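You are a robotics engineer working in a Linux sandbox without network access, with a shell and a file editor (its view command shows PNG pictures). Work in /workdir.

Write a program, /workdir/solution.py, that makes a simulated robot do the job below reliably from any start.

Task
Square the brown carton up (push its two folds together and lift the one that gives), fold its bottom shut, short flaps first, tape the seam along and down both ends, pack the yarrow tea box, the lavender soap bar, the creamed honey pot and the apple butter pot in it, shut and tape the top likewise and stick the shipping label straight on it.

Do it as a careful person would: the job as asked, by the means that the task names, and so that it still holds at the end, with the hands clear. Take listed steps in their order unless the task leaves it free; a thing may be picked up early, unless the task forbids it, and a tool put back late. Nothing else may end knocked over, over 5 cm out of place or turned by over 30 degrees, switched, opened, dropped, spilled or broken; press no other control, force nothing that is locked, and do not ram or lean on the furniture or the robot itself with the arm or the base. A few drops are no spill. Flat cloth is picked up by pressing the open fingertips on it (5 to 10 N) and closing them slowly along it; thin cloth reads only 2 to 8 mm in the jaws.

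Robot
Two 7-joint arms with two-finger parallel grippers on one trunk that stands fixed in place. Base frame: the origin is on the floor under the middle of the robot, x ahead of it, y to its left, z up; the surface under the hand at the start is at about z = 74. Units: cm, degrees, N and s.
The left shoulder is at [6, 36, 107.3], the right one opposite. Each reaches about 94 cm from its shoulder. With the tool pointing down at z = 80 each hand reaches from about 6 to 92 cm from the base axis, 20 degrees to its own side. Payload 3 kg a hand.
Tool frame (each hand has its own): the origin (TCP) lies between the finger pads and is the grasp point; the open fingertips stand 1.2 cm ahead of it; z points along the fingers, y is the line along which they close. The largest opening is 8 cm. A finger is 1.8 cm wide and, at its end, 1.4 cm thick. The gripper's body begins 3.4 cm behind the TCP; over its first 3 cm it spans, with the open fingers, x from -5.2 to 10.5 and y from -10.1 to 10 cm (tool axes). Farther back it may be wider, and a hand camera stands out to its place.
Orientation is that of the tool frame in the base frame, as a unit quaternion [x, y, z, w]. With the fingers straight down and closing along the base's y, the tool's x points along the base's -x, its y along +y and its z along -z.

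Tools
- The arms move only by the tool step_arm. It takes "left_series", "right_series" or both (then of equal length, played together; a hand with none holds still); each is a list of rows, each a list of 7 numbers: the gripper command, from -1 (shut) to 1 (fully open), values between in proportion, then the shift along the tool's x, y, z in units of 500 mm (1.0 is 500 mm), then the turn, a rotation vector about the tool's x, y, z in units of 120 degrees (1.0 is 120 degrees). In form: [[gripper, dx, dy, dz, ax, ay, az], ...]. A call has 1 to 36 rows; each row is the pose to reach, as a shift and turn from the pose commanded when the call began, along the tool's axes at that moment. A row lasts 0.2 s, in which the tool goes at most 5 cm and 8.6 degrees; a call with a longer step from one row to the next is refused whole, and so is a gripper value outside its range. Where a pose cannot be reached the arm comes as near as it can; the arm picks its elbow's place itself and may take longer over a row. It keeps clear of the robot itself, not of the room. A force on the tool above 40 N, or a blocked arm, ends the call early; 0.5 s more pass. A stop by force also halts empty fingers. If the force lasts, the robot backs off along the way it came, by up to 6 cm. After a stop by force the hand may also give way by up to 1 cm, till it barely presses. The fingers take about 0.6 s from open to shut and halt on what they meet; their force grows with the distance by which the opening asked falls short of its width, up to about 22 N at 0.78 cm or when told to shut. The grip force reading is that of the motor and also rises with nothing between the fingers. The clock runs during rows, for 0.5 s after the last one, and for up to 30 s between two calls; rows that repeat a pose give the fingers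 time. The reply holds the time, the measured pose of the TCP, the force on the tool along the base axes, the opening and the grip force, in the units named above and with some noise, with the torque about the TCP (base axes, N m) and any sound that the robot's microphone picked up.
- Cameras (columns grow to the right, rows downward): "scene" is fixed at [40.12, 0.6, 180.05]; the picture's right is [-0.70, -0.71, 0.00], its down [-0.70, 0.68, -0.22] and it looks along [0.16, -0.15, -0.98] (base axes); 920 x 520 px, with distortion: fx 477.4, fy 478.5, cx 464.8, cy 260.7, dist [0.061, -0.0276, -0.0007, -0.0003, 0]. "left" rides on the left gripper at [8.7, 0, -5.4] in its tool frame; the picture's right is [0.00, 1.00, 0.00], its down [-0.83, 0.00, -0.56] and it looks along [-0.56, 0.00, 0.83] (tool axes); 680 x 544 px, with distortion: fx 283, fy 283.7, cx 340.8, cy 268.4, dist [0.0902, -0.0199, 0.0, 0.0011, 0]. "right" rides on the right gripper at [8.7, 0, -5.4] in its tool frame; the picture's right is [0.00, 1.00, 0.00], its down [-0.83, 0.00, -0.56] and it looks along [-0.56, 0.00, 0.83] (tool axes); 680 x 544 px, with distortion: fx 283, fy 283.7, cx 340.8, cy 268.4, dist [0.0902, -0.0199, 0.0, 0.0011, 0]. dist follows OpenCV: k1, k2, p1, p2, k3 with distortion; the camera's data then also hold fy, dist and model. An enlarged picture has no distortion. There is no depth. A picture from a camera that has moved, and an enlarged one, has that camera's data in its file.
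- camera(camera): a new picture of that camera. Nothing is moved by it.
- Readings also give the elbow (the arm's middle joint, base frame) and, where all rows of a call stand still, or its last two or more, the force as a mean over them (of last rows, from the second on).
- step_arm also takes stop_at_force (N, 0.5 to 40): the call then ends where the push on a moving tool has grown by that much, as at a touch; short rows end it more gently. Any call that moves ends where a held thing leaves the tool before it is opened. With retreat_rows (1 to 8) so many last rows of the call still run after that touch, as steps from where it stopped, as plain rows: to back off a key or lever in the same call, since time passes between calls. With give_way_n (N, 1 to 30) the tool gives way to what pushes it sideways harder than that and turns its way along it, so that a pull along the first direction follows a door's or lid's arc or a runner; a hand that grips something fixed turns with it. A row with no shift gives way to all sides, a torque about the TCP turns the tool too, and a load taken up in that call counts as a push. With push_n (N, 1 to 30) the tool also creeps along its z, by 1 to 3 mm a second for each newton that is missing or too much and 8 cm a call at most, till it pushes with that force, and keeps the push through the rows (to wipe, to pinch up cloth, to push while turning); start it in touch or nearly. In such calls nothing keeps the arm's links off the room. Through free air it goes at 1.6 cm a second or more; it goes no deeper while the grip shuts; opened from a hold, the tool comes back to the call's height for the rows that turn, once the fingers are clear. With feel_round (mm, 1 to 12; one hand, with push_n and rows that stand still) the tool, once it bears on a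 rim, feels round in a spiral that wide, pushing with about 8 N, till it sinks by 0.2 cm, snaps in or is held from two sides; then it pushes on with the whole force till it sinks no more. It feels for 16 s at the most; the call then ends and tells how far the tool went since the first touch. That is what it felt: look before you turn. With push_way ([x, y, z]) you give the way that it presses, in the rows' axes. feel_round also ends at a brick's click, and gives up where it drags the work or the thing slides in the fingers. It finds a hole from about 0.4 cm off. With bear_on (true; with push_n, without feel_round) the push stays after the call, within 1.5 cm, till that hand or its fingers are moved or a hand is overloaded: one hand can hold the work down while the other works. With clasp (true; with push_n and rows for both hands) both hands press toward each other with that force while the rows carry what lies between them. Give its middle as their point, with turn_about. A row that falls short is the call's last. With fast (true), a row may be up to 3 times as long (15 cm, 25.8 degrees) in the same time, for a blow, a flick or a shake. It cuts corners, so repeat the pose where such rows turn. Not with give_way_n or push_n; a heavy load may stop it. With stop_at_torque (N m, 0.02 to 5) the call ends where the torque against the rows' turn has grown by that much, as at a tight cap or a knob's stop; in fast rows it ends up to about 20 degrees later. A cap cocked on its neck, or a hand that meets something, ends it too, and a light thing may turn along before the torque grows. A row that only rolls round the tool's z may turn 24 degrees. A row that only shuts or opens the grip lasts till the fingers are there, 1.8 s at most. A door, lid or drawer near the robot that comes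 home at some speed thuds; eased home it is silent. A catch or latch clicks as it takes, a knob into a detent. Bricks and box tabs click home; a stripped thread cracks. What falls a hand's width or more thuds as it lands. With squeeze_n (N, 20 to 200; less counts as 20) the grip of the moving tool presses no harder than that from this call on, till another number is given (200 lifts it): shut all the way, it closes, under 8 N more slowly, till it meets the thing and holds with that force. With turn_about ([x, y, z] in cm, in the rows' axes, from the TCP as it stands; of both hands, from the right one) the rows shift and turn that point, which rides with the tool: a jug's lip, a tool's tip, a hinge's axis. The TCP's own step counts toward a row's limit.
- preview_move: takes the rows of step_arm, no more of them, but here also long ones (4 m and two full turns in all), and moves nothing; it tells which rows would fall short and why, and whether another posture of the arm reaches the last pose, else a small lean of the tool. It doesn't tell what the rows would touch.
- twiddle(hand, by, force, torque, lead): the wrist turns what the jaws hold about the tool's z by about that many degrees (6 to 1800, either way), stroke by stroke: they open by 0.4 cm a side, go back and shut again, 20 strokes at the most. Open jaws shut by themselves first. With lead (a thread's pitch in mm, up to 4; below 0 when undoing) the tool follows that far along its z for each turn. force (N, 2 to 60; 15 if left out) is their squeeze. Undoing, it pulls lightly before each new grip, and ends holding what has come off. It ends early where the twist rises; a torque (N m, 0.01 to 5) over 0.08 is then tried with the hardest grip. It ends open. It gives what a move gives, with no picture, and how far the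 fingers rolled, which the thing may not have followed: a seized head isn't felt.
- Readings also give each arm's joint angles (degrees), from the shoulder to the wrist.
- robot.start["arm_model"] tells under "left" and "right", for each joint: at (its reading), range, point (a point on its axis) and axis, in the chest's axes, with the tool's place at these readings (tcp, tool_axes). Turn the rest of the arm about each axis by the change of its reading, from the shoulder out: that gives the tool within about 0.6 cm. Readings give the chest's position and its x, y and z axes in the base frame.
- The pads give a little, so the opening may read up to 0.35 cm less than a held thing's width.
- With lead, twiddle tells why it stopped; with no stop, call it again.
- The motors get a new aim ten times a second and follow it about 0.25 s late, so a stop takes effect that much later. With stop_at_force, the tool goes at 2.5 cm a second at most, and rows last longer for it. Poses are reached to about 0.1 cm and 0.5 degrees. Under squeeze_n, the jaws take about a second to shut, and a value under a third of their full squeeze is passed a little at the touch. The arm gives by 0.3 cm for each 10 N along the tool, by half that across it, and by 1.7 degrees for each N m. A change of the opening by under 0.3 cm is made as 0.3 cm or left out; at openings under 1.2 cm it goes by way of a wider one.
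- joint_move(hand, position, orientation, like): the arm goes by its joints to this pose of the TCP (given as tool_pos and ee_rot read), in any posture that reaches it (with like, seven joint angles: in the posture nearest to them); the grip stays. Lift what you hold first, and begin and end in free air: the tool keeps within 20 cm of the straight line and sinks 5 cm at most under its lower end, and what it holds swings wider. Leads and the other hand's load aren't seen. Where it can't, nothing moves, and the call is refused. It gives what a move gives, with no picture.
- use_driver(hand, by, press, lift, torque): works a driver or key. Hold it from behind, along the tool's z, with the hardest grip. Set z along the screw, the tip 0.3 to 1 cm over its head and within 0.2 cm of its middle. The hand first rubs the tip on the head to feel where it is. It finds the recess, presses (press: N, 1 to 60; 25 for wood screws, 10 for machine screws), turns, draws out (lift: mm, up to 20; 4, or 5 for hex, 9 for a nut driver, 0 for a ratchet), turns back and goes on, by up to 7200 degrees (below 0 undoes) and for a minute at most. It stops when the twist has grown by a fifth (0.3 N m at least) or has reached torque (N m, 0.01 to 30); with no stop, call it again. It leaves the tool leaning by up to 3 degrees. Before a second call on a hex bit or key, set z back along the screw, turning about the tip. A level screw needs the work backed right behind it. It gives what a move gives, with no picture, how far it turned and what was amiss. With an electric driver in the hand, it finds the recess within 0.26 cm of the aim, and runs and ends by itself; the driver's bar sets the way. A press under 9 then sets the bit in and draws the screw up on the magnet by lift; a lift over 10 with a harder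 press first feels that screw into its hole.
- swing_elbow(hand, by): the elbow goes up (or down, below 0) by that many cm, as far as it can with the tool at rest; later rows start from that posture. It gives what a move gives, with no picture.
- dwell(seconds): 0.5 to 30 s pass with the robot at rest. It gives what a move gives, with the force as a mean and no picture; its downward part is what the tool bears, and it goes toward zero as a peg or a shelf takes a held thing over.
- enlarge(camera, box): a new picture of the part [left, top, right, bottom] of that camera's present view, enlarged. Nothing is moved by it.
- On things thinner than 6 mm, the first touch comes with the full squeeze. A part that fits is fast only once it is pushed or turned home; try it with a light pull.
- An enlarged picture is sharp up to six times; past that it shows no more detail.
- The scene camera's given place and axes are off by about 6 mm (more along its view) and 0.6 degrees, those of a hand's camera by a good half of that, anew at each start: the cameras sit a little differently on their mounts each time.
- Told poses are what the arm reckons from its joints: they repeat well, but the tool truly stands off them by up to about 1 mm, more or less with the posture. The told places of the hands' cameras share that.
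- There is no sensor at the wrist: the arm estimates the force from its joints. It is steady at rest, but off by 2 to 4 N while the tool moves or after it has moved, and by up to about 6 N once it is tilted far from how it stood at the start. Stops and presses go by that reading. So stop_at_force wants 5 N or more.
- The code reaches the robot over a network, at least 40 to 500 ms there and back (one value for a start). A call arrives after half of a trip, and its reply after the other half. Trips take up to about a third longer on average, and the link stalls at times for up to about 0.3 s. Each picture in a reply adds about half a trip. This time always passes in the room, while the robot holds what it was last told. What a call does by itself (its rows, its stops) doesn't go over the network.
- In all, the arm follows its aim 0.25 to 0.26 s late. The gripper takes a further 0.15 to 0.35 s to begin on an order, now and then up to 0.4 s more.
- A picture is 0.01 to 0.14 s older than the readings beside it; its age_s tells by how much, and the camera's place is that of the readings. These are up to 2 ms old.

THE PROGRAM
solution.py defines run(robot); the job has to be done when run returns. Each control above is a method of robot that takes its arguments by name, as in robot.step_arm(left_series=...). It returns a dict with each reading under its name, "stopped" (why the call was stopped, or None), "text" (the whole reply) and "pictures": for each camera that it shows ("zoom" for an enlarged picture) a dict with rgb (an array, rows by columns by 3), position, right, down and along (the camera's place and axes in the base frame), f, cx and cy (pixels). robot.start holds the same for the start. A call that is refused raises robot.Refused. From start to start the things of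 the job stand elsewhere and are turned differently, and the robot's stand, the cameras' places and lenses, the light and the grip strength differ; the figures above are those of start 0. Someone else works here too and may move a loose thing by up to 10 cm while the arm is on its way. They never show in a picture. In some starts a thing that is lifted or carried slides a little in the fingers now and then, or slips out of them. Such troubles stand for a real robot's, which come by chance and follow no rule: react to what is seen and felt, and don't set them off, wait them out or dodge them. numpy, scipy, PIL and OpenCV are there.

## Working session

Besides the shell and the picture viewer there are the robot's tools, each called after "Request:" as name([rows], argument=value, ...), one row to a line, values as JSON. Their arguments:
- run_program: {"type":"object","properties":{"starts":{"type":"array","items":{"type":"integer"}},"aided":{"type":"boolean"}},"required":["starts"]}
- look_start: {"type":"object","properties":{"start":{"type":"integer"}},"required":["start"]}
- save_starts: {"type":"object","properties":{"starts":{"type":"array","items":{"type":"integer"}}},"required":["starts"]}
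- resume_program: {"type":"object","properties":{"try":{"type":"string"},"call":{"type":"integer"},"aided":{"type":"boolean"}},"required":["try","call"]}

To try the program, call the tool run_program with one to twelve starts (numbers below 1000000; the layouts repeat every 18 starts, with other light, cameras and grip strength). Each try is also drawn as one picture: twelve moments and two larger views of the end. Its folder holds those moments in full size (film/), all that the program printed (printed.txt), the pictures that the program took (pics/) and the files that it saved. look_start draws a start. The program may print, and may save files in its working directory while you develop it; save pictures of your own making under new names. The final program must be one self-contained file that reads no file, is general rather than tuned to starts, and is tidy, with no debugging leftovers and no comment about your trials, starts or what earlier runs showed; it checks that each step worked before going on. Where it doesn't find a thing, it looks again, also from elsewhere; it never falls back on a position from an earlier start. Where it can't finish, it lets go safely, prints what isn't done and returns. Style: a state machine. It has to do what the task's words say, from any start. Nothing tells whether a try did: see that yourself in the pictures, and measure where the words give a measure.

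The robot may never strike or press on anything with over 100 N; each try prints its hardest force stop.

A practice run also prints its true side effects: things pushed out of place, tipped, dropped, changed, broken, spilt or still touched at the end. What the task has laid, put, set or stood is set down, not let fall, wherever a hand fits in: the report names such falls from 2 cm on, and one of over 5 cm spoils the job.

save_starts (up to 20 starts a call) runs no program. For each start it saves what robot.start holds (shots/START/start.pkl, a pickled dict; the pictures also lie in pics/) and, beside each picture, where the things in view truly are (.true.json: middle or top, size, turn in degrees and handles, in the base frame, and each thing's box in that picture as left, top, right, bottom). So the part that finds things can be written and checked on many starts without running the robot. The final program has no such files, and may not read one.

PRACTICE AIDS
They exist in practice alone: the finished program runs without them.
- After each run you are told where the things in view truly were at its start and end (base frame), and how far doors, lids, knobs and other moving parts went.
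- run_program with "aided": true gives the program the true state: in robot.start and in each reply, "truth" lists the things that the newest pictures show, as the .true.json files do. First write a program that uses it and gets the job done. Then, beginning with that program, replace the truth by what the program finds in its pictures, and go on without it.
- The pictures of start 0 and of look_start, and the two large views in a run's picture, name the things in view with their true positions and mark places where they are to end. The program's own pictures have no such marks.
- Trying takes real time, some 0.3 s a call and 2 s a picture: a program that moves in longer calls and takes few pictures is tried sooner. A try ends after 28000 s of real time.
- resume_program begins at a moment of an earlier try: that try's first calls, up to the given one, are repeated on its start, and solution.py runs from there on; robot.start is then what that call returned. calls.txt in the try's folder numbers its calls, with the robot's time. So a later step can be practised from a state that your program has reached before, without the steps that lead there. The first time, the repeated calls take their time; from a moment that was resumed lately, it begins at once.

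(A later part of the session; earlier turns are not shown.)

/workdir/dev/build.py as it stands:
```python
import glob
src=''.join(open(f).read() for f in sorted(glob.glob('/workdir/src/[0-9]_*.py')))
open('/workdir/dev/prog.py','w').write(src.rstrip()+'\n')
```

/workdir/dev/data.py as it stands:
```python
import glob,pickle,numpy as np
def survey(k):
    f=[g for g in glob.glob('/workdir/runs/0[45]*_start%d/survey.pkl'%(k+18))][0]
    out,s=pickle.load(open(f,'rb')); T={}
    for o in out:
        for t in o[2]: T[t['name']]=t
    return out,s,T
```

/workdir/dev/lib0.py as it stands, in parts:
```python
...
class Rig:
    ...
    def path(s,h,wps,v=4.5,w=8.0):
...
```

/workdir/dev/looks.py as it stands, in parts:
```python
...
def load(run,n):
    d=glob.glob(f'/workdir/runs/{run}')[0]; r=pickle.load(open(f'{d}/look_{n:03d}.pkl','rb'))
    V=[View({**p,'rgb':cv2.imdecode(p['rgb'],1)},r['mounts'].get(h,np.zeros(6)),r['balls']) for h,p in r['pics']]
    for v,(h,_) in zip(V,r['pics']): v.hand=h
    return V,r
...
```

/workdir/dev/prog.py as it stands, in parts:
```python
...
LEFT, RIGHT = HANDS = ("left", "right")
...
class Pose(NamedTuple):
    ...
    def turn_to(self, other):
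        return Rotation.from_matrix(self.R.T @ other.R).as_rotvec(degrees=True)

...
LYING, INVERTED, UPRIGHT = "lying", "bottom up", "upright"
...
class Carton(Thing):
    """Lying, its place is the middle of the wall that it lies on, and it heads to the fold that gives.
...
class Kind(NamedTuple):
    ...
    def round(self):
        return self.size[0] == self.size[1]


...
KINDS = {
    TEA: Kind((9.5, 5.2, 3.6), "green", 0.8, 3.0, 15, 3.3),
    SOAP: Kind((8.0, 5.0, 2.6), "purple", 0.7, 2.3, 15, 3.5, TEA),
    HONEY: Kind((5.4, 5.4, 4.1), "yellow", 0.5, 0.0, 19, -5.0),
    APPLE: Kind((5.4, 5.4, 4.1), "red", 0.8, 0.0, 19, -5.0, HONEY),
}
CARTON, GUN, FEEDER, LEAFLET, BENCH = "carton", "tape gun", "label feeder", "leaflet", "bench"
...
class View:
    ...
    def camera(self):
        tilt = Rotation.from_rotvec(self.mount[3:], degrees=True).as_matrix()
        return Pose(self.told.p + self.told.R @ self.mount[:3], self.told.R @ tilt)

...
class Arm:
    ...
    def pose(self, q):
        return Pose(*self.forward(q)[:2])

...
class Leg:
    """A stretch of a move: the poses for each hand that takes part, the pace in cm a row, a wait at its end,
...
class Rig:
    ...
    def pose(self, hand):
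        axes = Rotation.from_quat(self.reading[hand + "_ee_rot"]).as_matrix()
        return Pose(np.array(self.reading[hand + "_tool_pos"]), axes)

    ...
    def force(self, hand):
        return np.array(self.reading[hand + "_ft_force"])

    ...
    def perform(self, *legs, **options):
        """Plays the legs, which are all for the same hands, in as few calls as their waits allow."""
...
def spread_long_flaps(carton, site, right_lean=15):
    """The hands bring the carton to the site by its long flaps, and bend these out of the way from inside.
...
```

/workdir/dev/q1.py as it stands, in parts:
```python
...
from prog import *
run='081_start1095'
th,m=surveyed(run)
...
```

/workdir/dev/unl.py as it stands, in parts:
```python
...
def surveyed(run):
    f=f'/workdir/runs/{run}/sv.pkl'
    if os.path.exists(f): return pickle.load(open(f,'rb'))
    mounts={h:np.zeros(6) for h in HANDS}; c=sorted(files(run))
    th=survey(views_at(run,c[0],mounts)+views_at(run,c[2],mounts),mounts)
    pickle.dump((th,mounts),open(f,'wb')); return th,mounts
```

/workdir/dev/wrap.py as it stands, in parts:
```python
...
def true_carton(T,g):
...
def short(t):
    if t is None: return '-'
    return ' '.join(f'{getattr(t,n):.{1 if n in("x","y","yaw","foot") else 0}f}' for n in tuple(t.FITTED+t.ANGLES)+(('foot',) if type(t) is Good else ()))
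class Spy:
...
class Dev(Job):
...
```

```bash
cd /workdir; sed -n 200,416p src/4_arms.py; cat dev/dry.py
```

```text
    def width(self, hand):
        return self.reading[hand + "_width"]

    def balls(self, hand, q=None):
        own = hand_balls(self.width(hand), self.load[hand])
        return self.arms[hand].balls(self.posture(hand) if q is None else q, own)

    def things_with(self, carton):
        return {**self.things, CARTON: carton} if carton else self.things

    def blocks(self, carton=None):
        return [block for thing in self.things_with(carton).values() for block in thing.blocks()]

    # ---- planning

    def check(self, legs, opening, touching, carton=None):
        """Makes sure that the grippers meet nothing besides the things that they are meant to touch."""
        balls = swept(legs, opening)
        for name, thing in sorted(self.things_with(carton).items(), key=lambda entry: entry[0] in KINDS):
            if name not in touching and room(balls, thing.blocks()) < 0.15:
                raise Blocked(name, balls)

    def plan(self, legs, opening, touching, carton=None):
        """Picks the postures in which to begin the legs, with the carton as it is or as given.
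        An arm that takes no part rests."""
        self.check(legs, opening, touching, carton)
        paths = paths_of(legs, 5)
        hands = list(paths)
        options, blocks = {}, self.blocks(carton)
        for hand in hands:
            arm, now = self.arms[hand], self.posture(hand)
            courses = arm.follow(paths[hand], arm.postures(paths[hand][0], now))
            if not len(courses):
                raise Cramped(f"the {hand} arm does not reach")
            links, gripper = arm.balls(courses[:, ::2], hand_balls(opening, self.load[hand]))
            clear = room(links[..., 2:, :], blocks).min(1)
            cost = (self.crowding(clear) + np.maximum(0, 20 - arm.margin(courses).min(1)) ** 2 / 30
                    + 0.4 * np.linalg.norm(courses[:, 0] - now, axis=1)
                    + 0.4 * np.abs(np.diff(courses, axis=1)).max(2).sum(1))
            best = np.argsort(cost)[:14]
            options[hand] = courses[best, 0], np.concatenate([links, gripper], -2)[best], cost[best], clear[best]
        for hand in set(HANDS) - set(hands):
            rest = self.rest_posture(hand)
            options[hand] = [rest], np.concatenate(self.balls(hand, rest))[None, None], np.zeros(1), np.full(1, 99.0)
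        (_, left, left_cost, left_clear), (_, right, right_cost, right_clear) = options[LEFT], options[RIGHT]
        apart = np.array([gap(one, right).min(1) for one in left])
        cost = left_cost[:, None] + right_cost + self.crowding(apart)
        i, j = np.unravel_index(cost.argmin(), cost.shape)
        if min(apart[i, j], left_clear[i], right_clear[j]) < 0.3:
            raise Cramped("the arms have no room")
        return Plan(cost[i, j], {hand: options[hand][0][k] for hand, k in zip(HANDS, (i, j))})

    @staticmethod
    def crowding(clearance):
        return np.maximum(0, 6 - clearance) ** 2 / 2 + 100 * (clearance < 0.3)

    def route(self, hand, goal):
        """Postures that lead to the goal through free air, or None."""
        arm, now, blocks = self.arms[hand], self.posture(hand), self.blocks()
        other = np.concatenate(self.balls(OTHER[hand]))

        def clearance(q):
            links, gripper = self.balls(hand, q)
            return np.min([room(links[..., 2:, :], blocks), room(gripper, blocks),
                           gap(np.concatenate([links, gripper], -2), other), gap(gripper, links[..., :5, :])], 0)

        def raised(q):
            return arm.solve(arm.pose(q).raised(8), q[None], 10)[0][0]

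        share = np.linspace(0, 1, 13)[:, None]
        wanted = min(3.0, *(clearance(np.array([now, goal])) - 0.3))
        noise = np.random.default_rng(0).normal(size=(60, 7)) * np.linspace(0.1, 0.7, 60)[:, None]
        middles = np.clip((now + goal) / 2 + noise, arm.low + 0.15, arm.high - 0.15)
        routes = [[now, goal], [now, raised(now), raised(goal), goal]] + [[now, middle, goal] for middle in middles]
        routes += [[now, raised(now), middle, raised(goal), goal] for middle in middles]
        for route in routes:
            if clearance(np.vstack([a + share * (b - a) for a, b in zip(route, route[1:])])).min() >= wanted:
                return route
        return None

    # ---- moving

    def call(self, control, **arguments):
        try:
            self.reading = control(**arguments)
        except self.robot.Refused as refusal:
            raise Trouble(f"a move was refused: {refusal}")
        self.sounds += " ".join(line for line in self.reading["text"].splitlines() if "heard" in line)
        emptied = any(self.width(hand) < width - 0.8 for hand, width in self.held.items())
        if emptied or "left the tool" in str(self.reading["stopped"]):
            self.aim = {hand: self.pose(hand) for hand in HANDS}
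            self.trail, self.load, self.held = [], dict.fromkeys(HANDS, ()), {}
            raise Lost("a thing has slipped out of the fingers")

    def play(self, rows, **options):
        """Plays the rows, and tells why they were stopped, if they were."""
        for first in range(0, len(next(iter(rows.values()))), 36):
            part, series = {hand: [self.aim[hand]] + poses[first:first + 36] for hand, poses in rows.items()}, {}
            for hand, (aim, *poses) in part.items():
                series[hand + "_series"] = [np.r_[self.opening[hand] / 4 - 1, (pose.p - aim.p) @ aim.R / 50,
                                                  aim.turn_to(pose) / 120].tolist() for pose in poses]
            self.call(self.robot.step_arm, **series, **options)
            stopped = self.reading["stopped"] or ("out of reach" if "out of reach" in self.reading["text"] else None)
            self.aim.update({hand: self.pose(hand) if stopped else poses[-1] for hand, poses in part.items()})
            if stopped:
                off = [[self.aim[hand].rows_to(pose, 0.1, 0.5) for pose in poses] for hand, poses in part.items()]
                done = np.sum(off, 0).argmin()
                part = {hand: poses[:max(done, 1)] for hand, poses in part.items()}
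            self.trail.append((part, dict(self.opening)))
            if stopped:
                return stopped
        return None

    def perform(self, *legs, **options):
        """Plays the legs, which are all for the same hands, in as few calls as their waits allow."""
        rows, start = {}, dict(self.aim)
        for leg in legs:
            for hand, poses in rows_of(start, leg, leg.step, leg.swing).items():
                rows[hand] = rows.get(hand, []) + poses
                start[hand] = poses[-1]
            if leg.wait or leg is legs[-1]:
                stopped, rows = self.play(rows, **options), {}
                if stopped:
                    raise Trouble(f"the arm stopped: {stopped}")
            if leg.wait:
                self.call(self.robot.dwell, seconds=min(leg.wait, 30))

    def feel(self, leg, force):
        """Plays a leg until it ends or the hand meets this force; tells whether it did."""
        return self.play(rows_of(self.aim, leg, leg.step, leg.swing), stop_at_force=force) is not None

    def creep(self, hand, step, bears):
        """Moves the hand on step by step until `bears` says that it is enough, and gives the shift."""
        start = self.aim[hand].p
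        for _ in range(18):
            if bears():
                return self.aim[hand].p - start
            self.perform(Leg({hand: [self.aim[hand].moved(step)] * 3}))
        raise Trouble("the hand meets nothing")

    def grip(self, openings, **options):
        changed = {hand: opening for hand, opening in openings.items() if options or opening != self.opening[hand]}
        self.opening.update(changed)
        for hand in (hand for hand in changed if changed[hand] > SHUT):
            self.load[hand], _ = (), self.held.pop(hand, None)
        if changed:
            self.play({hand: [self.aim[hand]] * 4 for hand in changed}, **options)

    def back_out(self):
        """Takes the hands back the way they came, and lets go of things where they were taken."""
        try:
            for rows, openings in self.trail[::-1]:
                self.grip(openings)
                self.perform(Leg({hand: poses[::-1] for hand, poses in rows.items()}))
        finally:
            self.trail = []

    def come_free(self):
        """Backs out, sets down whatever a hand still holds, and opens the hands in free air."""
        self.back_out()
        for hand, width in dict(self.held).items():
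            self.feel(Leg({hand: [self.aim[hand].raised(TABLE + 2 - self.aim[hand].p[2])]}, 0.5), 10)
            self.grip({hand: min(width + 2, OPEN)})
        for hand in HANDS:
            if room(self.balls(hand)[1], self.blocks()) < 3:
                self.play(rows_of(self.aim, Leg({hand: [self.aim[hand].raised(10)]}), 2, 8))
        self.grip(dict.fromkeys(HANDS, OPEN))
        self.trail = []

    def swing(self, hand, route):
        """Follows a route by joint moves, in pieces so short that the tool neither strays nor sinks far in one."""
        arm = self.arms[hand]
        for start, end in zip(route, route[1:]):
            places = arm.forward(np.linspace(start, end, 9))[0]
            stray = np.linalg.norm(places - np.linspace(places[0], places[-1], 9), axis=1).max()
            if stray > 12 or places[:, 2].min() < min(places[[0, -1], 2]) - 2.5 or np.abs(end - start).max() > 2:
                self.swing(hand, [start, (start + end) / 2, end])
            elif np.abs(end - start).max() > 0.05:
                pose = arm.pose(end)
                self.call(self.robot.joint_move, hand=hand, position=pose.p.tolist(), like=np.degrees(end).tolist(),
                          orientation=Rotation.from_matrix(pose.R).as_quat().tolist())
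                self.aim[hand] = self.pose(hand)
                if self.reading["stopped"]:
                    raise Trouble(f"the arm stopped: {self.reading['stopped']}")

    def natural(self, hand, pose):
        return self.arms[hand].solve(pose, Arm.NATURAL[None], 40)[0][0]

    def rest_posture(self, hand):
        """High beside the work, with the camera on it."""
        pose = Pose(np.array([54, 36 * SIDE[hand] - 16, 113]), frame(-Z, x=-heading(-75 * SIDE[hand])))
        return self.natural(hand, pose)

    def rest(self):
        self.bring({hand: self.rest_posture(hand) for hand in HANDS})

    def begin(self, plan):
        self.bring(dict(plan.postures))

    def bring(self, goals):
        """Brings the arms into these postures; where they are in each other's way, one steps aside."""
        self.trail = []
        for _ in range(3):
            for hand in list(goals):
                fits = all(gap(np.concatenate(self.balls(hand, goals[hand])), np.concatenate(self.balls(other))) > 3
                           for other in goals if other != hand)
                route = self.route(hand, goals[hand]) if fits else None
                if route:
                    self.swing(hand, route)
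                    del goals[hand]
            if not goals:
                return
            for hand in goals:
                self.swing(hand, self.route(hand, self.rest_posture(hand)) or [])
        raise Trouble("the arms find no free way")


# kinematic dry run of the whole job on the fitted worlds
import sys,time,pickle; sys.path.insert(0,'/workdir/dev')
from off import *
import prog,os
V=os.environ.get('V'); DRIFT=float(os.environ.get('DRIFT',0))
class Sim:
    Refused=RuntimeError
    def __init__(s,start):
        s.start=start; s.r=dict(start); s.n=0; s.t=0; s.notes=[]
        rig=Rig(s,{}); s.arms=rig.arms; s.q={h:rig.posture(h) for h in HANDS}; s.aim={h:rig.pose(h) for h in HANDS}; s.w={h:8. for h in HANDS}
    def reply(s,stopped=None):
        r={'stopped':stopped,'text':''}; s.n+=1; s.t+=.7
        for h in HANDS:
            r[h+'_tool_pos']=s.aim[h].p; r[h+'_ee_rot']=Rotation.from_matrix(s.aim[h].R).as_quat(); r[h+'_joint angles']=np.degrees(s.q[h]); r[h+'_width']=s.w[h]; r[h+'_ft_force']=[0,0,0]
        return r
    def step_arm(s,**k):
        for h in HANDS:
            a=s.aim[h]; rows=k.get(h+'_series',[]); assert len(rows)<=36; last=a
            for r in rows:
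                p=Pose(a.p+a.R@np.array(r[1:4])*50,a.R@Rotation.from_rotvec(np.array(r[4:])*120,degrees=True).as_matrix())
                assert np.linalg.norm(p.p-last.p)<5 and np.linalg.norm(last.turn_to(p))<8.6; last=p
                s.arms[h].low[3]=.5; q,ok=s.arms[h].solve(p,s.q[h][None],8)
                if not ok[0]: return s.reply('out of reach '+h)
                s.q[h]=q[0]; s.aim[h]=p; w=(r[0]+1)*4; s.w[h]=w if w>0 else s.held
        s.t+=.2*max(len(k.get(h+'_series',[])) for h in HANDS)
        return s.reply()
    def dwell(s,seconds): s.t+=seconds; return s.reply()
    def joint_move(s,hand,position,orientation,like):
        s.q[hand]=np.radians(like); s.aim[hand]=s.arms[hand].pose(s.q[hand]); s.t+=2; return s.reply()
class Dry(Job):
    def views(s): return []
    def find_gun(s): pass
    def fold_long(s):
        Job.fold_long(s); c=s.carton
        if c.stance==INVERTED and DRIFT: s.things[CARTON]=c.put(c.at(DRIFT,0,0))
    def pack(s):
        if DRIFT: s.finished=True; s.log.append('REACHED-PACK'); return
        return Job.pack(s)
    def find_carton(s,v): s.things[CARTON]=(s.carton_guesses or [s.carton])[-1]; s.carton_guesses=[]
    def look(s,*n,**k): s.looks+=1; return []
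    def take(s,hand,reach,width,**o): s.robot.held=width; return Job.take(s,hand,reach,width,**o)
    def approach(s,plan,*a): s.log[-1]+=f' c{plan.cost:.0f}'; return Job.approach(s,plan,*a)
    def slide_free(s,n): s.log[-1]+=' SLIDE '+n[:4]; return Job.slide_free(s,n)
    def carry_good(s,n,*a): s.log[-1]+=' '+n[:4]; return Job.carry_good(s,n,*a)
    def state_after(s,t,st):
        s.log[-1]+=f' !{t}'.replace('the ',''); n=Job.state_after(s,t,st); V and print(f'{time.time()-t0:.0f}',s.log[-1],'=>',n.__name__,flush=True); s.log.append(n.__name__); return n
    def next_state(s):
        st=Job.next_state(s); V and print(f'{time.time()-t0:.0f}',s.log[-1],'->',st.__name__,flush=True); s.log.append(st.__name__[:9].replace('fold_','')); return st
Rig.creep=lambda s,h,step,b:2*step
prog.print=lambda *a:None
prog.locate=prog.locate_held=lambda g,*a,**k:g; prog.tape_shows=lambda *a:True; prog.is_there=lambda *a:False
import re
def brief(L):
    L=[l for l in L if not re.fullmatch(r'(lay_out|open_up|square|stand|spread|shor|long|tape|turn|stick|pack)? ?(c1?.)?( ....)?|press|finish|inspect',l)]
    return ','.join(L)[:400]
for k in map(int,sys.argv[1:]):
    rig,th=world(k); sim=Sim(rig.robot.start); sim.held=0; prog.survey=lambda v,m:dict(th); j=Dry(sim); j.log=['']; j.looks=0; t0=time.time()
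    j.run(); print(k,f'{time.time()-t0:.0f}s calls {sim.n} looks {j.looks} T{sim.t:.0f}',[(round(c.x),round(c.y),c.yaw) for c in (j.flat_site,j.fold_site,j.tape_site) if c],'OK' if not j.not_done() else 'FAIL',brief(j.log),flush=True)
```

```bash
cd /workdir; cat dev/exp.py | head -40; sed -n 296,311p src/6_job.py; ls dev; nproc
```

```text
# experiments from a resumed moment
import sys,pickle; sys.path.insert(0,'/workdir/dev')
from wrap import *
def setup(robot,state,look=None):
    st=pickle.load(open(state,'rb')); f=open('log.txt','w')
    def log(*x): f.write(' '.join(map(str,x))+'\n'); f.flush()
    spy=Spy(robot,log); spy.start={**st['start'],**robot.start}; j=Dev(spy); j.things.update(st['things'])
    for k in KEEP[1:]: setattr(j,k,st.get(k,st['things'].get(GUN) if k=='gun_home' else False))
    j.rig.opening=dict(st['opening']); j.log=log; j.nl=0; j.HELP=False; j.now=''
    return j,log
def angles(r): return ' '.join(f"{t['name'][13:].replace(' flap','').replace('bottom','b').replace('top','t')}:{t['now']:.0f}" for t in r.get('truth',[]) if 'now' in t and t['name'].startswith('brown'))
def snap(robot,name,cams=('scene',)):
    for c in cams: cv2.imwrite(f'{name}_{c}.png',robot.camera(camera=c)['pictures'][c]['rgb'][...,::-1])
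        flats = [Carton(x + 1, y, -90) for x, y in product(xs, range(-34, -9, 3))]
        folds = [Carton(x, y, yaw, INVERTED, 90) for x, y, yaw in product(xs, range(-29, -8, 4), (60, 52))]
        for fold in ranked(folds, folding_moves):
            stands, across = [replace(fold, yaw=yaw) for yaw in STAND_YAWS], heading((fold.yaw + 20) / 2 + 90)
            tapes = [fold.put(fold.place + aside * across, yaw=20) for aside in (0, -4, 4, -8)]
            tapes = [site for site in tapes if site.x >= xs[0]]
            with suppress(Cramped):
                stand = ranked(stands, lambda site: standing_moves(site, fold))[0]
                tape = ranked(tapes, lambda site: taping_moves(fold, site, gun), fold)[0]
                flat = ranked(flats, lambda site: opening_moves(site, stand), self.carton)[0]
                self.flat_site, self.stand_site, self.fold_site, self.tape_site = flat, stand, fold, tape
                self.keep_out = room_for([*opening_moves(flat, stand), spread_long_flaps(stand, fold),
                                          *folding_moves(fold), *taping_moves(fold, tape, gun)])
                return
        raise Trouble("the bench has no room for the carton")

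__pycache__
bik.py
build.py
chk.py
data.py
dbg15.py
dbg15b.py
drift.py
dry.py
ed.py
ends.py
ends2.py
exp.py
fastik.py
gp.py
gq.py
gt.py
gv.py
held.py
held2.py
hon.py
inside.py
kin.py
layouts.py
lib0.py
looks.py
m0.jpg
m1.jpg
m2.jpg
mont.py
off.py
par.sh
pics.py
plot.py
prog.py
q1.py
rect.py
relook.py
rs.py
rs2.py
slips.py
slips2.py
stub.py
t.jpg
t.png
t1.py
t2.jpg
t2.py
t3.py
t4.py
t5.py
tsurvey.py
unl.py
vis.py
why.py
why2.py
why3.py
worlds
wrap.py
2
```

```bash
cd /workdir; ls runs | grep -E "^07[3-9]" | tr '\n' ' '; ls runs/073_start1013 | head -30; grep -n -i "spread\|fold_short\|move_back" runs/07*_start1013/log.txt | head -20; cat dev/wrap.py; cat dev/stub.py
```

```text
073_start1011 073_start1013 073_start1015 073_start1016 073_start1017 073_start1018 073_start1019 073_start1022 073_start1023 073_start1025 073_start1026 073_start1028 074_start1018 075_start1018 076_start1018 077_start1013 078_start1013 078_start1018 078_start1019 078_start1025 079_start1046 079_start1047 079_start1048 079_start1049 079_start1050 079_start1056 079_start1057 079_start1058 079_start1059 calls.txt
film
film.png
log.txt
look_001.pkl
look_002.pkl
look_003.pkl
look_004.pkl
look_005.pkl
look_006.pkl
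look_007.pkl
look_008.pkl
look_009.pkl
look_010.pkl
look_011.pkl
look_012.pkl
look_013.pkl
look_014.pkl
look_015.pkl
look_016.pkl
look_017.pkl
look_018.pkl
look_019.pkl
look_020.pkl
look_021.pkl
look_022.pkl
pics
printed.txt
solution.py
state_0.pkl
runs/073_start1013/log.txt:51:spread call 55 t167 real 601
runs/073_start1013/log.txt:63:spread call 67 t197 real 660
runs/073_start1013/log.txt:76:spread call 83 t228 real 745
runs/078_start1013/log.txt:52:spread call 56 t162 real 465
runs/078_start1013/log.txt:65:fold_short call 69 t191 real 533
import sys,time,pickle,os,json; sys.path.insert(0,'/workdir/dev')
import prog
from prog import *
def true_carton(T,g):
    walls=[np.array(t['centre']) for n,t in T.items() if n=='brown carton' or (n.startswith('brown carton') and n.endswith('wall'))]
    flaps=[t for n,t in T.items() if n.endswith('flap')]
    if len(walls)+len(flaps)<3: return None
    def parts(c):
        B=replace(c,sealed=False).blocks(); return np.array([b.centre for b in B[::3]]),np.array([b.centre-b.axes[:,1]*FLAP/2-b.axes[:,2]*CARD/2 for i,b in enumerate(B) if i%3])
    def mk(v): return replace(g,x=v[0],y=v[1],yaw=v[2],corner=v[3])
    def res(v):
        W,H=parts(mk(v)); near=lambda P,p:(P-p)[np.linalg.norm(P-p,axis=1).argmin()]
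        return np.concatenate([near(W,w) for w in walls]+[near(H,np.array(f['pivot'])) for f in flaps]+[[.001*(v[3]-g.corner)]])
    corners=[g.corner]+([T[n]['now'] for n in('brown carton right wall',) if n in T] if g.stance==LYING else [])
    r=min((least_squares(res,[g.x+dx,g.y+dy,g.yaw,c]) for c in corners for dx,dy in((0,0),(6,0),(-6,0),(0,6),(0,-6))),key=lambda r:r.cost)
    if np.sqrt(2*r.cost/(len(walls)+len(flaps)))>.7: return None
    c=mk(r.x); H=parts(c)[1]
    if g.stance!=LYING:
        for f in flaps:
            i=np.linalg.norm(H-f['pivot'],axis=1).argmin()
            if i%2==0: c=replace(c,**{('right','far','left','near')[i//2]:f['now']})
    return c
def true_thing(n,T,g):
    if n==CARTON: return true_carton(T,g)
    t=T.get({GUN:'red tape gun',FEEDER:'shipping label'}.get(n,n))
    if t is None: return None
    y=t['yaw']+90*(n==FEEDER)
    if n in KINDS: return replace(g,x=t['centre'][0],y=t['centre'][1],yaw=g.yaw if KINDS[n].round else g.yaw+wrap(y-g.yaw,180),foot=t['foot_top_z'][0])
    return replace(g,x=t['centre'][0],y=t['centre'][1],yaw=y)
def short(t):
    if t is None: return '-'
    return ' '.join(f'{getattr(t,n):.{1 if n in("x","y","yaw","foot") else 0}f}' for n in tuple(t.FITTED+t.ANGLES)+(('foot',) if type(t) is Good else ()))
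class Spy:
    def __init__(s,robot,log): s.r=robot; s.log=log; s.n=0; s.start=robot.start; s.Refused=robot.Refused; s.pics=[]; s.T={}; s.t=0
    def __getattr__(s,name):
        f=getattr(s.r,name)
        def g(**k):
            s.n+=1; r=f(**k); s.t=r.get('t',s.t)
            if name=='camera':
                s.pics.append((k['camera'],dict(r['pictures'][k['camera']]))); s.T.update({t['name']:t for t in r.get('truth',[])})
            else:
                F=' '.join(f"{h[0]}F{np.round(r[h+'_ft_force']).astype(int).tolist()} w{r[h+'_width']:.2f}" for h in HANDS)
                heard=' '.join(l for l in r['text'].splitlines() if 'heard' in l)
                s.log(f"    #{s.n} t{s.t:.0f} {name} {''.join(h[0]+str(len(k.get(h+'_series',[]))) for h in HANDS if h+'_series' in k)}{k.get('hand','')} {F} {r['stopped'] or ''} {heard}"+(' REACH' if 'out of reach' in r['text'] else ''))
            return r
        return g
KEEP=('things','mounts','flat_site','stand_site','fold_site','tape_site','packed','taped','label','in_way','pressed','carton_guesses','keep_out','needed','gun_home','new_tape')
class Dev(Job):
    HELP=False
    def views(s):
        s.robot.pics=[]; s.robot.T={}; v=Job.views(s); s.nl+=1
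        pics=[(h,{**p,'rgb':cv2.imencode('.png',p['rgb'])[1]}) for h,p in s.robot.pics]
        s.rec=dict(pics=pics,T=dict(s.robot.T),balls=np.vstack([p for h in HANDS for p in s.rig.balls(h)]),things=dict(s.things),mounts={h:m.copy() for h,m in s.mounts.items()},state=s.now,call=s.robot.n)
        pickle.dump(s.rec,open(f'look_{s.nl:03d}.pkl','wb')); return v
    def look(s,*names,**kw):
        before=dict(s.things); t0=time.time(); lost=None; v=None
        try: v=Job.look(s,*names,**kw)
        except Lost as e: lost=e
        for n in s.things:
            if n in names or s.things[n]!=before[n]:
                tr=true_thing(n,s.robot.T,before[n]); seen=s.things[n]
                bad=tr is not None and (lost is not None or not seen.is_near(tr,.7,3 if 'yaw' in seen.FITTED else 999) or any(abs(getattr(seen,a)-getattr(tr,a))>6 for a in seen.ANGLES))
                s.log(f"  look {s.nl} {n[:6]} seen {short(seen)} | true {short(tr)} | {time.time()-t0:.0f}s"+(' LOST' if lost else '')+(' BAD' if bad else ''))
                if bad and s.HELP: s.things[n]=tr; lost=None
        if lost: raise lost
        return v or []
    def find_carton(s,v):
        g=(s.carton_guesses or [s.carton])[-1]
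        try: Job.find_carton(s,v); g=s.carton
        finally: s.log(f"  find {s.nl} carton {s.carton.stance} sealed {s.carton.sealed} seen {short(s.carton)} | true {short(true_thing(CARTON,s.robot.T,g))}")
    def find_gun(s):
        t0=time.time(); Job.find_gun(s); t=s.robot.T.get('red tape gun',{}); s.log(f"  gun {s.nl} seen {short(s.gun)} roll {s.gun.roll} | true {t.get('centre')} {t.get('yaw')} tilt {t.get('tilt')} | {time.time()-t0:.0f}s")
    def approach(s,plan,*a):
        s.log(f'  plan {plan.cost:.1f}'); return Job.approach(s,plan,*a)
def run(robot,HELP=False,resume=None,stop_at=None,first=None):
    f=open('log.txt','w')
    def log(x): f.write(x+'\n'); f.flush()
    spy=Spy(robot,log); j=Dev(spy) if not resume else None
    if resume:
        st=pickle.load(open(resume,'rb')); spy.start={**st['start'],**st['reading']}; j=Dev(spy); spy.n=st['n']
        j.things.update(st['things'])
        for k in KEEP[1:]: setattr(j,k,st.get(k) if k!='stand_site' else st.get(k,replace(st['fold_site'],yaw=72)))
        if first: j.next_state=lambda f=j.next_state,q=[first]:getattr(j,q.pop()) if q else f()
        j.rig.aim,j.rig.opening=st['aim'],st['opening']
    j.log=log; j.nl=0; j.HELP=HELP; j.now=''; t0=time.time()
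    def wrap_state(name):
        fn=getattr(j,name)
        def g():
            j.now=name; log(f'{name} call {spy.n} t{spy.t:.0f} real {time.time()-t0:.0f}')
            if stop_at and stop_at(name,j): j.finished=True; return g
            keep=lambda d:{k:v for k,v in d.items() if k not in('pictures','truth')}
            pickle.dump({**{k:getattr(j,k) for k in KEEP},'start':keep(spy.start),'reading':keep(j.rig.reading),'aim':j.rig.aim,'opening':j.rig.opening,'n':spy.n},open(f'state_{spy.n}.pkl','wb'))
            if name=='survey' and resume: return None
            try: return fn()
            except Trouble as e: log(f'  !! {type(e).__name__}: {e}'); raise
        g.__name__=name; setattr(j,name,g)
    for name in 'survey lay_out make_room open_up square stand spread fold_short fold_long tape turn pack stick press finish recover inspect put_gun_back move_aside move_back tip_gun flip_gun'.split(): wrap_state(name)
    j.run(); log(f'end call {spy.n} t{spy.t:.0f} real {time.time()-t0:.0f}')
import sys; sys.path.insert(0,'/workdir/dev')
import wrap
def run(robot): wrap.run(robot,HELP=False)
```

```bash
cd /workdir; sed -n 46,90p runs/073_start1013/log.txt | cut -c1-200; echo; sed -n 48,68p runs/078_start1013/log.txt | cut -c1-200; for f in runs/07[3-8]_*/log.txt runs/06*/log.txt; do awk -v f=$f '/^spread/{s=1;a="";next} /^[a-z]/{if(s&&a)print f,a; s=0} s&&/look.*carton/{split($0,p,"\\|"); a=a" ||"p[2]}' $f; done | sed 's/runs\///;s/\/log.txt//;s/true //g' | cut -c1-150 | tail -50
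```

```text
  look 10 carton seen 71.1 -20.6 -93.3 94 | true 71.3 -20.0 -92.8 93 | 13s
    #51 t156 step_arm l36r36 lF[4, 9, 1] w6.05 rF[-1, -15, 1] w6.02  
    #52 t163 step_arm l36r36 lF[2, 10, 1] w6.05 rF[-2, -13, 0] w6.02  
    #53 t167 step_arm l17r17 lF[-1, -1, 2] w6.05 rF[2, -2, 2] w6.00  
  look 11 carton seen 61.9 -8.8 71.7 90 -3 1 -0 -0 | true 61.9 -8.9 72.3 90 0 -0 0 -0 | 10s
spread call 55 t167 real 601
  plan 11.0
    #56 t172 step_arm l4r4 lF[-2, -1, 3] w8.00 rF[2, -2, 3] w8.00  
    #57 t174 joint_move left lF[-1, -2, 2] w8.00 rF[3, -3, 4] w8.00  
    #58 t176 joint_move left lF[0, -2, 2] w8.00 rF[2, -2, 2] w8.00  
    #59 t178 joint_move right lF[1, -1, 1] w8.00 rF[3, 0, 1] w8.00  
    #60 t180 joint_move right lF[0, -2, 1] w8.00 rF[3, 0, 1] w8.00  
  look 12 carton seen 61.9 -9.0 72.1 90 -2 0 0 -0 | true 61.9 -8.9 72.3 90 0 -0 0 -0 | 8s
    #63 t188 step_arm l29r29 lF[0, -1, 1] w8.00 rF[2, -3, 26] w8.00  
    #64 t194 dwell  lF[0, -1, 1] w8.00 rF[2, -3, 26] w8.00  
    #65 t197 step_arm l11r11 lF[-1, -1, 0] w8.00 rF[2, 1, 0] w8.00  
  look 13 carton seen 69.4 -13.7 57.3 90 -17 0 -24 -0 | true 69.5 -13.7 57.8 89 -16 -0 -25 -0 | 12s
spread call 67 t197 real 660
  !! Cramped: the right arm does not reach
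recover call 67 t197 real 661
    #68 t202 joint_move left lF[-2, -2, 2] w8.00 rF[0, 1, 0] w8.00  
    #69 t204 joint_move left lF[-1, -1, -1] w8.00 rF[4, 0, 0] w8.00  
    #70 t207 joint_move right lF[0, -1, 1] w8.00 rF[4, 1, 0] w8.00  
    #73 t210 joint_move left lF[2, -1, 0] w8.00 rF[3, 1, 1] w8.00  
    #74 t212 joint_move right lF[1, -1, -2] w8.00 rF[3, 0, 0] w8.00  
  find 15 carton bottom up sealed False seen 69.4 -13.9 57.4 89 -17 -0 -25 1 | true 69.5 -13.7 57.8 89 -16 -0 -25 -0
    #77 t222 joint_move right lF[0, -2, 0] w8.00 rF[2, 0, 1] w8.00  
    #78 t225 joint_move left lF[1, -2, 0] w8.00 rF[1, 0, 1] w8.00  
    #81 t228 joint_move right lF[0, -2, -1] w8.00 rF[1, -1, 0] w8.00  
  gun 17 seen 75.4 -64.6 10.1 roll 0 | true [75.4, -64.6, 76.9] 10.0 tilt 0 | 34s
spread call 83 t228 real 745
  !! Cramped: the right arm does not reach
recover call 83 t228 real 745
    #84 t237 joint_move left lF[-1, -3, 0] w8.00 rF[2, 0, 0] w8.00  
    #85 t240 joint_move right lF[-1, -2, 0] w8.00 rF[1, 0, 0] w8.00  
    #88 t242 joint_move left lF[0, -1, 0] w8.00 rF[2, 1, 0] w8.00  
    #89 t245 joint_move right lF[1, -1, -1] w8.00 rF[0, 0, 1] w8.00  
    #92 t247 joint_move left lF[0, -2, 1] w8.00 rF[1, 0, 0] w8.00  
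    #93 t249 joint_move right lF[0, -1, -1] w8.00 rF[2, 0, 1] w8.00  
  find 20 carton bottom up sealed False seen 69.4 -13.9 57.4 89 -17 -1 -25 1 | true 69.5 -13.7 57.7 89 -16 -0 -25 -0
    #96 t263 joint_move right lF[1, -2, 0] w8.00 rF[1, 0, 2] w8.00  
    #97 t266 joint_move left lF[1, -1, 1] w8.00 rF[1, 0, 3] w8.00  
    #100 t268 joint_move right lF[0, -1, 1] w8.00 rF[1, -1, 1] w8.00  

    #52 t150 step_arm l36r36 lF[4, 12, 0] w6.05 rF[0, -16, 0] w6.02  
    #53 t158 step_arm l36r36 lF[1, 12, 2] w6.05 rF[-2, -15, 2] w6.02  
    #54 t162 step_arm l17r17 lF[-1, -2, 4] w6.05 rF[2, -2, 1] w6.00  
  look 11 carton seen 61.9 -8.7 72.8 91 -2 0 0 -0 | true 61.9 -8.9 72.1 90 0 -0 0 0 | 5s
spread call 56 t162 real 465
  plan 8.5
    #57 t165 step_arm l4r4 lF[-2, -3, 4] w8.00 rF[2, -2, 1] w8.00  
    #58 t167 joint_move left lF[-2, 0, 2] w8.00 rF[2, -1, 2] w8.00  
    #59 t169 joint_move left lF[1, 0, 1] w8.00 rF[2, -2, 1] w8.00  
    #60 t172 joint_move right lF[0, 0, 1] w8.00 rF[3, -1, 1] w8.00  
  look 12 carton seen 61.8 -8.9 71.8 90 -2 0 1 -0 | true 61.8 -8.9 72.1 90 0 -0 0 0 | 7s
    #63 t178 step_arm l18r18 lF[3, -2, 4] w8.00 rF[-2, 3, 3] w8.00  
    #64 t179 dwell  lF[2, -2, 4] w8.00 rF[-2, 3, 3] w8.00  
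    #65 t183 step_arm l15r15 lF[-3, 0, 4] w8.00 rF[3, 1, 13] w7.98  
    #66 t188 dwell  lF[-2, 0, 3] w8.00 rF[4, 1, 11] w8.00  
    #67 t191 step_arm l11r11 lF[0, -1, 0] w8.00 rF[1, 0, 2] w8.00  
  look 13 carton seen 62.5 -10.8 60.0 90 -74 0 -64 -1 | true 62.4 -10.7 60.1 90 -75 -0 -65 0 | 5s
fold_short call 69 t191 real 533
end call 69 t191 real 533
073_start1015  || 53.8 -21.0 72.7 89 0 0 0 0  || 53.9 -21.1 68.1 91 -72 0 -71 0 
073_start1015  || 56.8 -24.0 19.9 91 1 0 0 -0  || 54.7 -21.0 52.1 91 -73 0 -68 -0 
073_start1016  || 48.9 -24.9 72.3 90 0 0 0 -0  || 48.8 -24.8 67.8 91 -72 0 -72 -0 
073_start1016  || 50.9 -28.2 19.9 91 1 -0 0 -0  || 49.7 -25.0 51.5 91 -76 -0 -70 -0 
073_start1017  || 53.7 -20.9 77.9 90 0 0 0 -0  || 53.7 -20.7 67.5 93 -72 0 -70 -0 
073_start1017  || 56.0 -24.3 20.2 91 1 0 0 -0  || 54.7 -21.0 51.5 91 -75 0 -69 -0 
073_start1023  || 62.1 -13.0 84.1 90 0 0 0 0  || 62.2 -13.0 65.0 93 -71 0 -70 0 
073_start1023  || 62.1 -12.9 20.7 91 0 0 0 -0  || 61.9 -13.0 51.1 90 -70 0 -72 -0 
073_start1026  || 52.7 -21.0 84.1 90 0 0 0 0  || 52.8 -21.0 66.1 93 -71 0 -70 0 
073_start1026  || 55.7 -24.0 20.1 91 1 0 0 -0  || 53.5 -21.2 53.1 91 -74 0 -70 -0 
078_start1013  || 61.8 -8.9 72.1 90 0 -0 0 0  || 62.4 -10.7 60.1 90 -75 -0 -65 0 
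078_start1018  || 52.9 -20.9 71.6 90 0 -0 0 0  || 53.1 -21.0 59.6 94 -71 -0 -69 0 
078_start1019  || 57.6 -8.9 71.8 90 0 -0 0 -0  || 57.9 -9.0 59.9 93 -70 -0 -69 -0 
078_start1025  || 52.0 -21.0 72.4 89 0 0 0 0  || 52.0 -21.2 68.1 91 -73 0 -70 0 
064_start74  || 56.8 -21.0 72.8 89 0 -0 0 -0  || 56.8 -21.0 60.8 94 -70 -0 -69 -0 
064_start74  || 56.7 -21.0 51.5 91 -74 0 -75 -0  || 56.7 -20.9 51.7 92 -74 0 -75 -0 
064_start76  || 52.9 -17.0 72.0 90 0 -0 0 -0  || 53.0 -17.1 61.1 93 -70 -0 -68 -0 
064_start76  || 55.8 -19.9 20.0 92 1 -0 -0 0  || 52.8 -16.8 59.4 92 -68 -0 -70 0 
064_start77  || 62.0 -17.1 71.8 90 0 -0 0 0  || 61.9 -18.0 60.7 93 -71 -0 -68 0 
064_start77  || 61.7 -17.0 51.1 92 -74 0 -75 -0  || 61.7 -17.1 51.5 92 -74 0 -75 -0 
064_start78  || 58.9 -17.0 68.2 90 -74 -0 -74 -0  || 58.9 -17.0 67.7 90 -74 -0 -75 -0 
064_start78  || 59.9 -16.8 51.6 91 -76 0 -72 -0  || 59.8 -16.7 52.0 91 -76 0 -73 -0 
064_start81  || 53.6 -21.0 68.5 91 -73 0 -74 -0  || 53.6 -20.9 68.0 91 -74 0 -74 -0 
064_start84  || 52.6 -20.9 68.5 90 -72 -0 -72 -0  || 52.6 -20.9 68.1 90 -74 -0 -74 -0 
064_start84  || 53.4 -20.7 52.0 90 -75 0 -72 -0  || 53.3 -20.7 52.2 90 -75 0 -73 -0 
064_start86  || 53.9 -21.0 72.5 89 0 0 0 0  || 53.9 -21.3 60.9 93 -70 0 -69 0 
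064_start86  || 54.9 -20.7 51.5 92 -77 0 -71 -0  || 54.8 -20.6 52.0 92 -77 0 -72 -0 
064_start86  || 54.8 -20.7 52.1 92 -77 0 -72 -2  || 54.7 -20.6 52.3 92 -77 0 -72 -2 
065_start73  || 56.7 -21.1 72.2 90 0 -0 0 -0  || 56.8 -21.1 59.9 93 -70 -0 -69 -0 
065_start73  || 58.9 -24.2 19.8 91 1 0 -0 -0  || 57.6 -21.2 51.9 91 -74 0 -69 -0 
065_start74  || 56.9 -21.0 72.5 89 0 -0 0 -0  || 57.1 -21.1 59.6 93 -71 -0 -68 -0 
065_start74  || 57.1 -20.8 19.9 90 0 0 -0 -0  || 56.5 -21.1 50.9 90 -72 0 -72 -0 
065_start77  || 61.8 -17.0 72.1 90 0 -0 0 0  || 61.8 -18.2 59.8 93 -71 -0 -68 0 
065_start77  || 61.4 -16.9 20.5 88 1 0 -1 -0  || 61.7 -17.0 51.1 88 -70 0 -72 -0 
065_start82  || 56.4 -21.0 72.0 90 0 0 0 0  || 56.5 -21.0 67.5 92 -72 0 -72 0 
065_start82  || 59.1 -24.0 20.2 91 1 0 -0 -0  || 55.5 -20.7 60.6 91 -68 0 -72 -0 
065_start83  || 53.8 -21.0 72.2 90 0 -0 0 -0  || 53.8 -21.1 68.1 90 -72 -0 -72 -0 
065_start83  || 56.8 -23.9 19.2 91 1 0 -0 -0  || 54.8 -21.0 51.8 91 -75 0 -69 -0 
065_start84  || 52.6 -21.1 72.5 89 0 -0 0 -0  || 52.6 -20.9 67.5 90 -72 -0 -72 -0 
065_start84  || 54.8 -24.2 19.6 90 1 0 -0 -0  || 53.4 -21.1 51.9 90 -75 0 -69 -0 
065_start85  || 57.0 -21.0 72.1 90 0 0 0 0  || 57.0 -21.0 68.1 91 -71 0 -70 0 
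065_start85  || 56.9 -21.0 20.7 92 1 0 -0 -0  || 56.7 -21.0 51.3 91 -70 0 -72 -0 
065_start87  || 61.9 -12.9 72.3 90 0 0 0 0  || 61.9 -14.2 59.5 92 -71 0 -68 0 
065_start87  || 61.7 -12.9 19.9 91 0 0 0 -0  || 61.8 -13.1 52.1 90 -70 0 -71 -0 
```

```bash
cd /workdir; cat > dev/sp.py <<'EOF'
# spread experiments from a resumed moment
import sys,pickle; sys.path.insert(0,'/workdir/dev')
from wrap import *
def setup(robot,run='081_start1095'):
    f=open('log.txt','w')
    def log(*x): f.write(' '.join(map(str,x))+'\n'); f.flush(); print(*x)
    spy=Spy(robot,lambda *x:None); st=pickle.load(open('/workdir/dev/start1095.pkl','rb')); spy.start={**st,**robot.start}
    j=Dev(spy); th,m=pickle.load(open(f'/workdir/runs/{run}/sv.pkl','rb')); j.mounts=m
    j.things.update({k:v for k,v in th.items() if k not in KINDS}); j.log=log; j.nl=0; j.now=''
    j.gun_home=j.gun; j.fold_site=Carton(62,-13,60,INVERTED,90); j.tape_site=replace(j.fold_site,yaw=20)
    j.things[CARTON]=Carton(61.6,-13,83.8,INVERTED,90,right=-1.5,left=.6)
    def truth(tag):
        spy.T={}; spy.camera(camera='left'); g=true_carton(spy.T,j.carton); r=j.rig
        log(tag,short(g),' '.join(f"{h[0]}F{np.round(r.force(h),1).tolist()} off{np.round(r.pose(h).p-r.aim[h].p,2).tolist()} {np.linalg.norm(r.aim[h].turn_to(r.pose(h))):.1f}" for h in HANDS),
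            [round(t['now']) for n,t in spy.T.items() if n.endswith('flap')])
    return j,log,truth
EOF
cat > solution.py <<'EOF'
import sys; sys.path.insert(0,'/workdir/dev')
from sp import *
def run(robot):
    j,log,truth=setup(robot); rig=j.rig
    truth('start')
    for lean in (15,0,-15):
        mv=spread_long_flaps(j.carton,j.fold_site,lean)
        d=np.linalg.norm(mv.legs[0].poses[RIGHT][0].p-rig.aim[RIGHT].p); log(lean,d,np.linalg.norm(rig.aim[RIGHT].turn_to(mv.legs[0].poses[RIGHT][0])))
    mv=min((spread_long_flaps(j.carton,j.fold_site,l) for l in (15,0,-15)),key=lambda mv:np.linalg.norm(rig.aim[RIGHT].turn_to(mv.legs[0].poses[RIGHT][0])))
    rig.perform(*mv.legs[:2]); truth('in')
    rig.perform(mv.legs[2]); truth('brought')
    b=mv.legs[3]
    for i in range(0,14,2):
        rig.perform(Leg({h:p[i:i+2] for h,p in b.poses.items()},b.step,0,b.swing)); truth(f'bend{i}')
EOF
ls shots | head -30; ls runs/081_start1095; ls dev/worlds | head -30; cat dev/off.py | head -30
```

```text
0
1
10
11
12
13
14
15
16
17
2
3
4
5
6
7
8
9
calls.txt
film
film.png
pics
printed.txt
solution.py
sv.pkl
world0.pkl
world1.pkl
world10.pkl
world11.pkl
world12.pkl
world13.pkl
world14.pkl
world15.pkl
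world16.pkl
world17.pkl
world2.pkl
world3.pkl
world4.pkl
world5.pkl
world6.pkl
world7.pkl
world8.pkl
world9.pkl
import sys,time; sys.path.insert(0,'/workdir/dev')
import build
from prog import *
from data import survey as load_survey
class Fake:
    Refused=RuntimeError
    def __init__(s,start): s.start=start
def world(k):
    import pickle
    out,s,T=load_survey(k); th=pickle.load(open(f'/workdir/dev/worlds/world{k}.pkl','rb'))[0]; g=T['red tape gun']
    th[BENCH]=Bench(g['centre'][0]-23.6,g['centre'][1]+99,0)
    return Rig(Fake(s),th),th
def tryplan(rig,legs,**kw):
    try: p=rig.plan(legs,**kw)
    except Trouble as e: return None,str(e).replace('the ','')
    return p,f'c{p.cost:.0f}'
def deg(q): return np.degrees(q).round().astype(int).tolist()
```

Request:
save_starts(starts=[1095])

```text
shots/1095: start.pkl, pics/000_scene.true.json, pics/000_right.true.json, pics/000_left.true.json
```

```bash
cd /workdir; python3 - <<'EOF'
import pickle
s=pickle.load(open('shots/1095/start.pkl','rb')); pickle.dump({k:v for k,v in s.items() if k not in('pictures','truth')},open('dev/start1095.pkl','wb')); print(list(s))
EOF
```

```text
['stopped', 'text', 't', 'left_tool_pos', 'left_ee_rot', 'left_ft_force', 'left_moment', 'left_width', 'left_finger_force', 'left_joint angles', 'left_elbow', 'right_tool_pos', 'right_ee_rot', 'right_ft_force', 'right_moment', 'right_width', 'right_finger_force', 'right_joint angles', 'right_elbow', 'chest position', 'chest axes', 'pictures', 'arm_model']
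```

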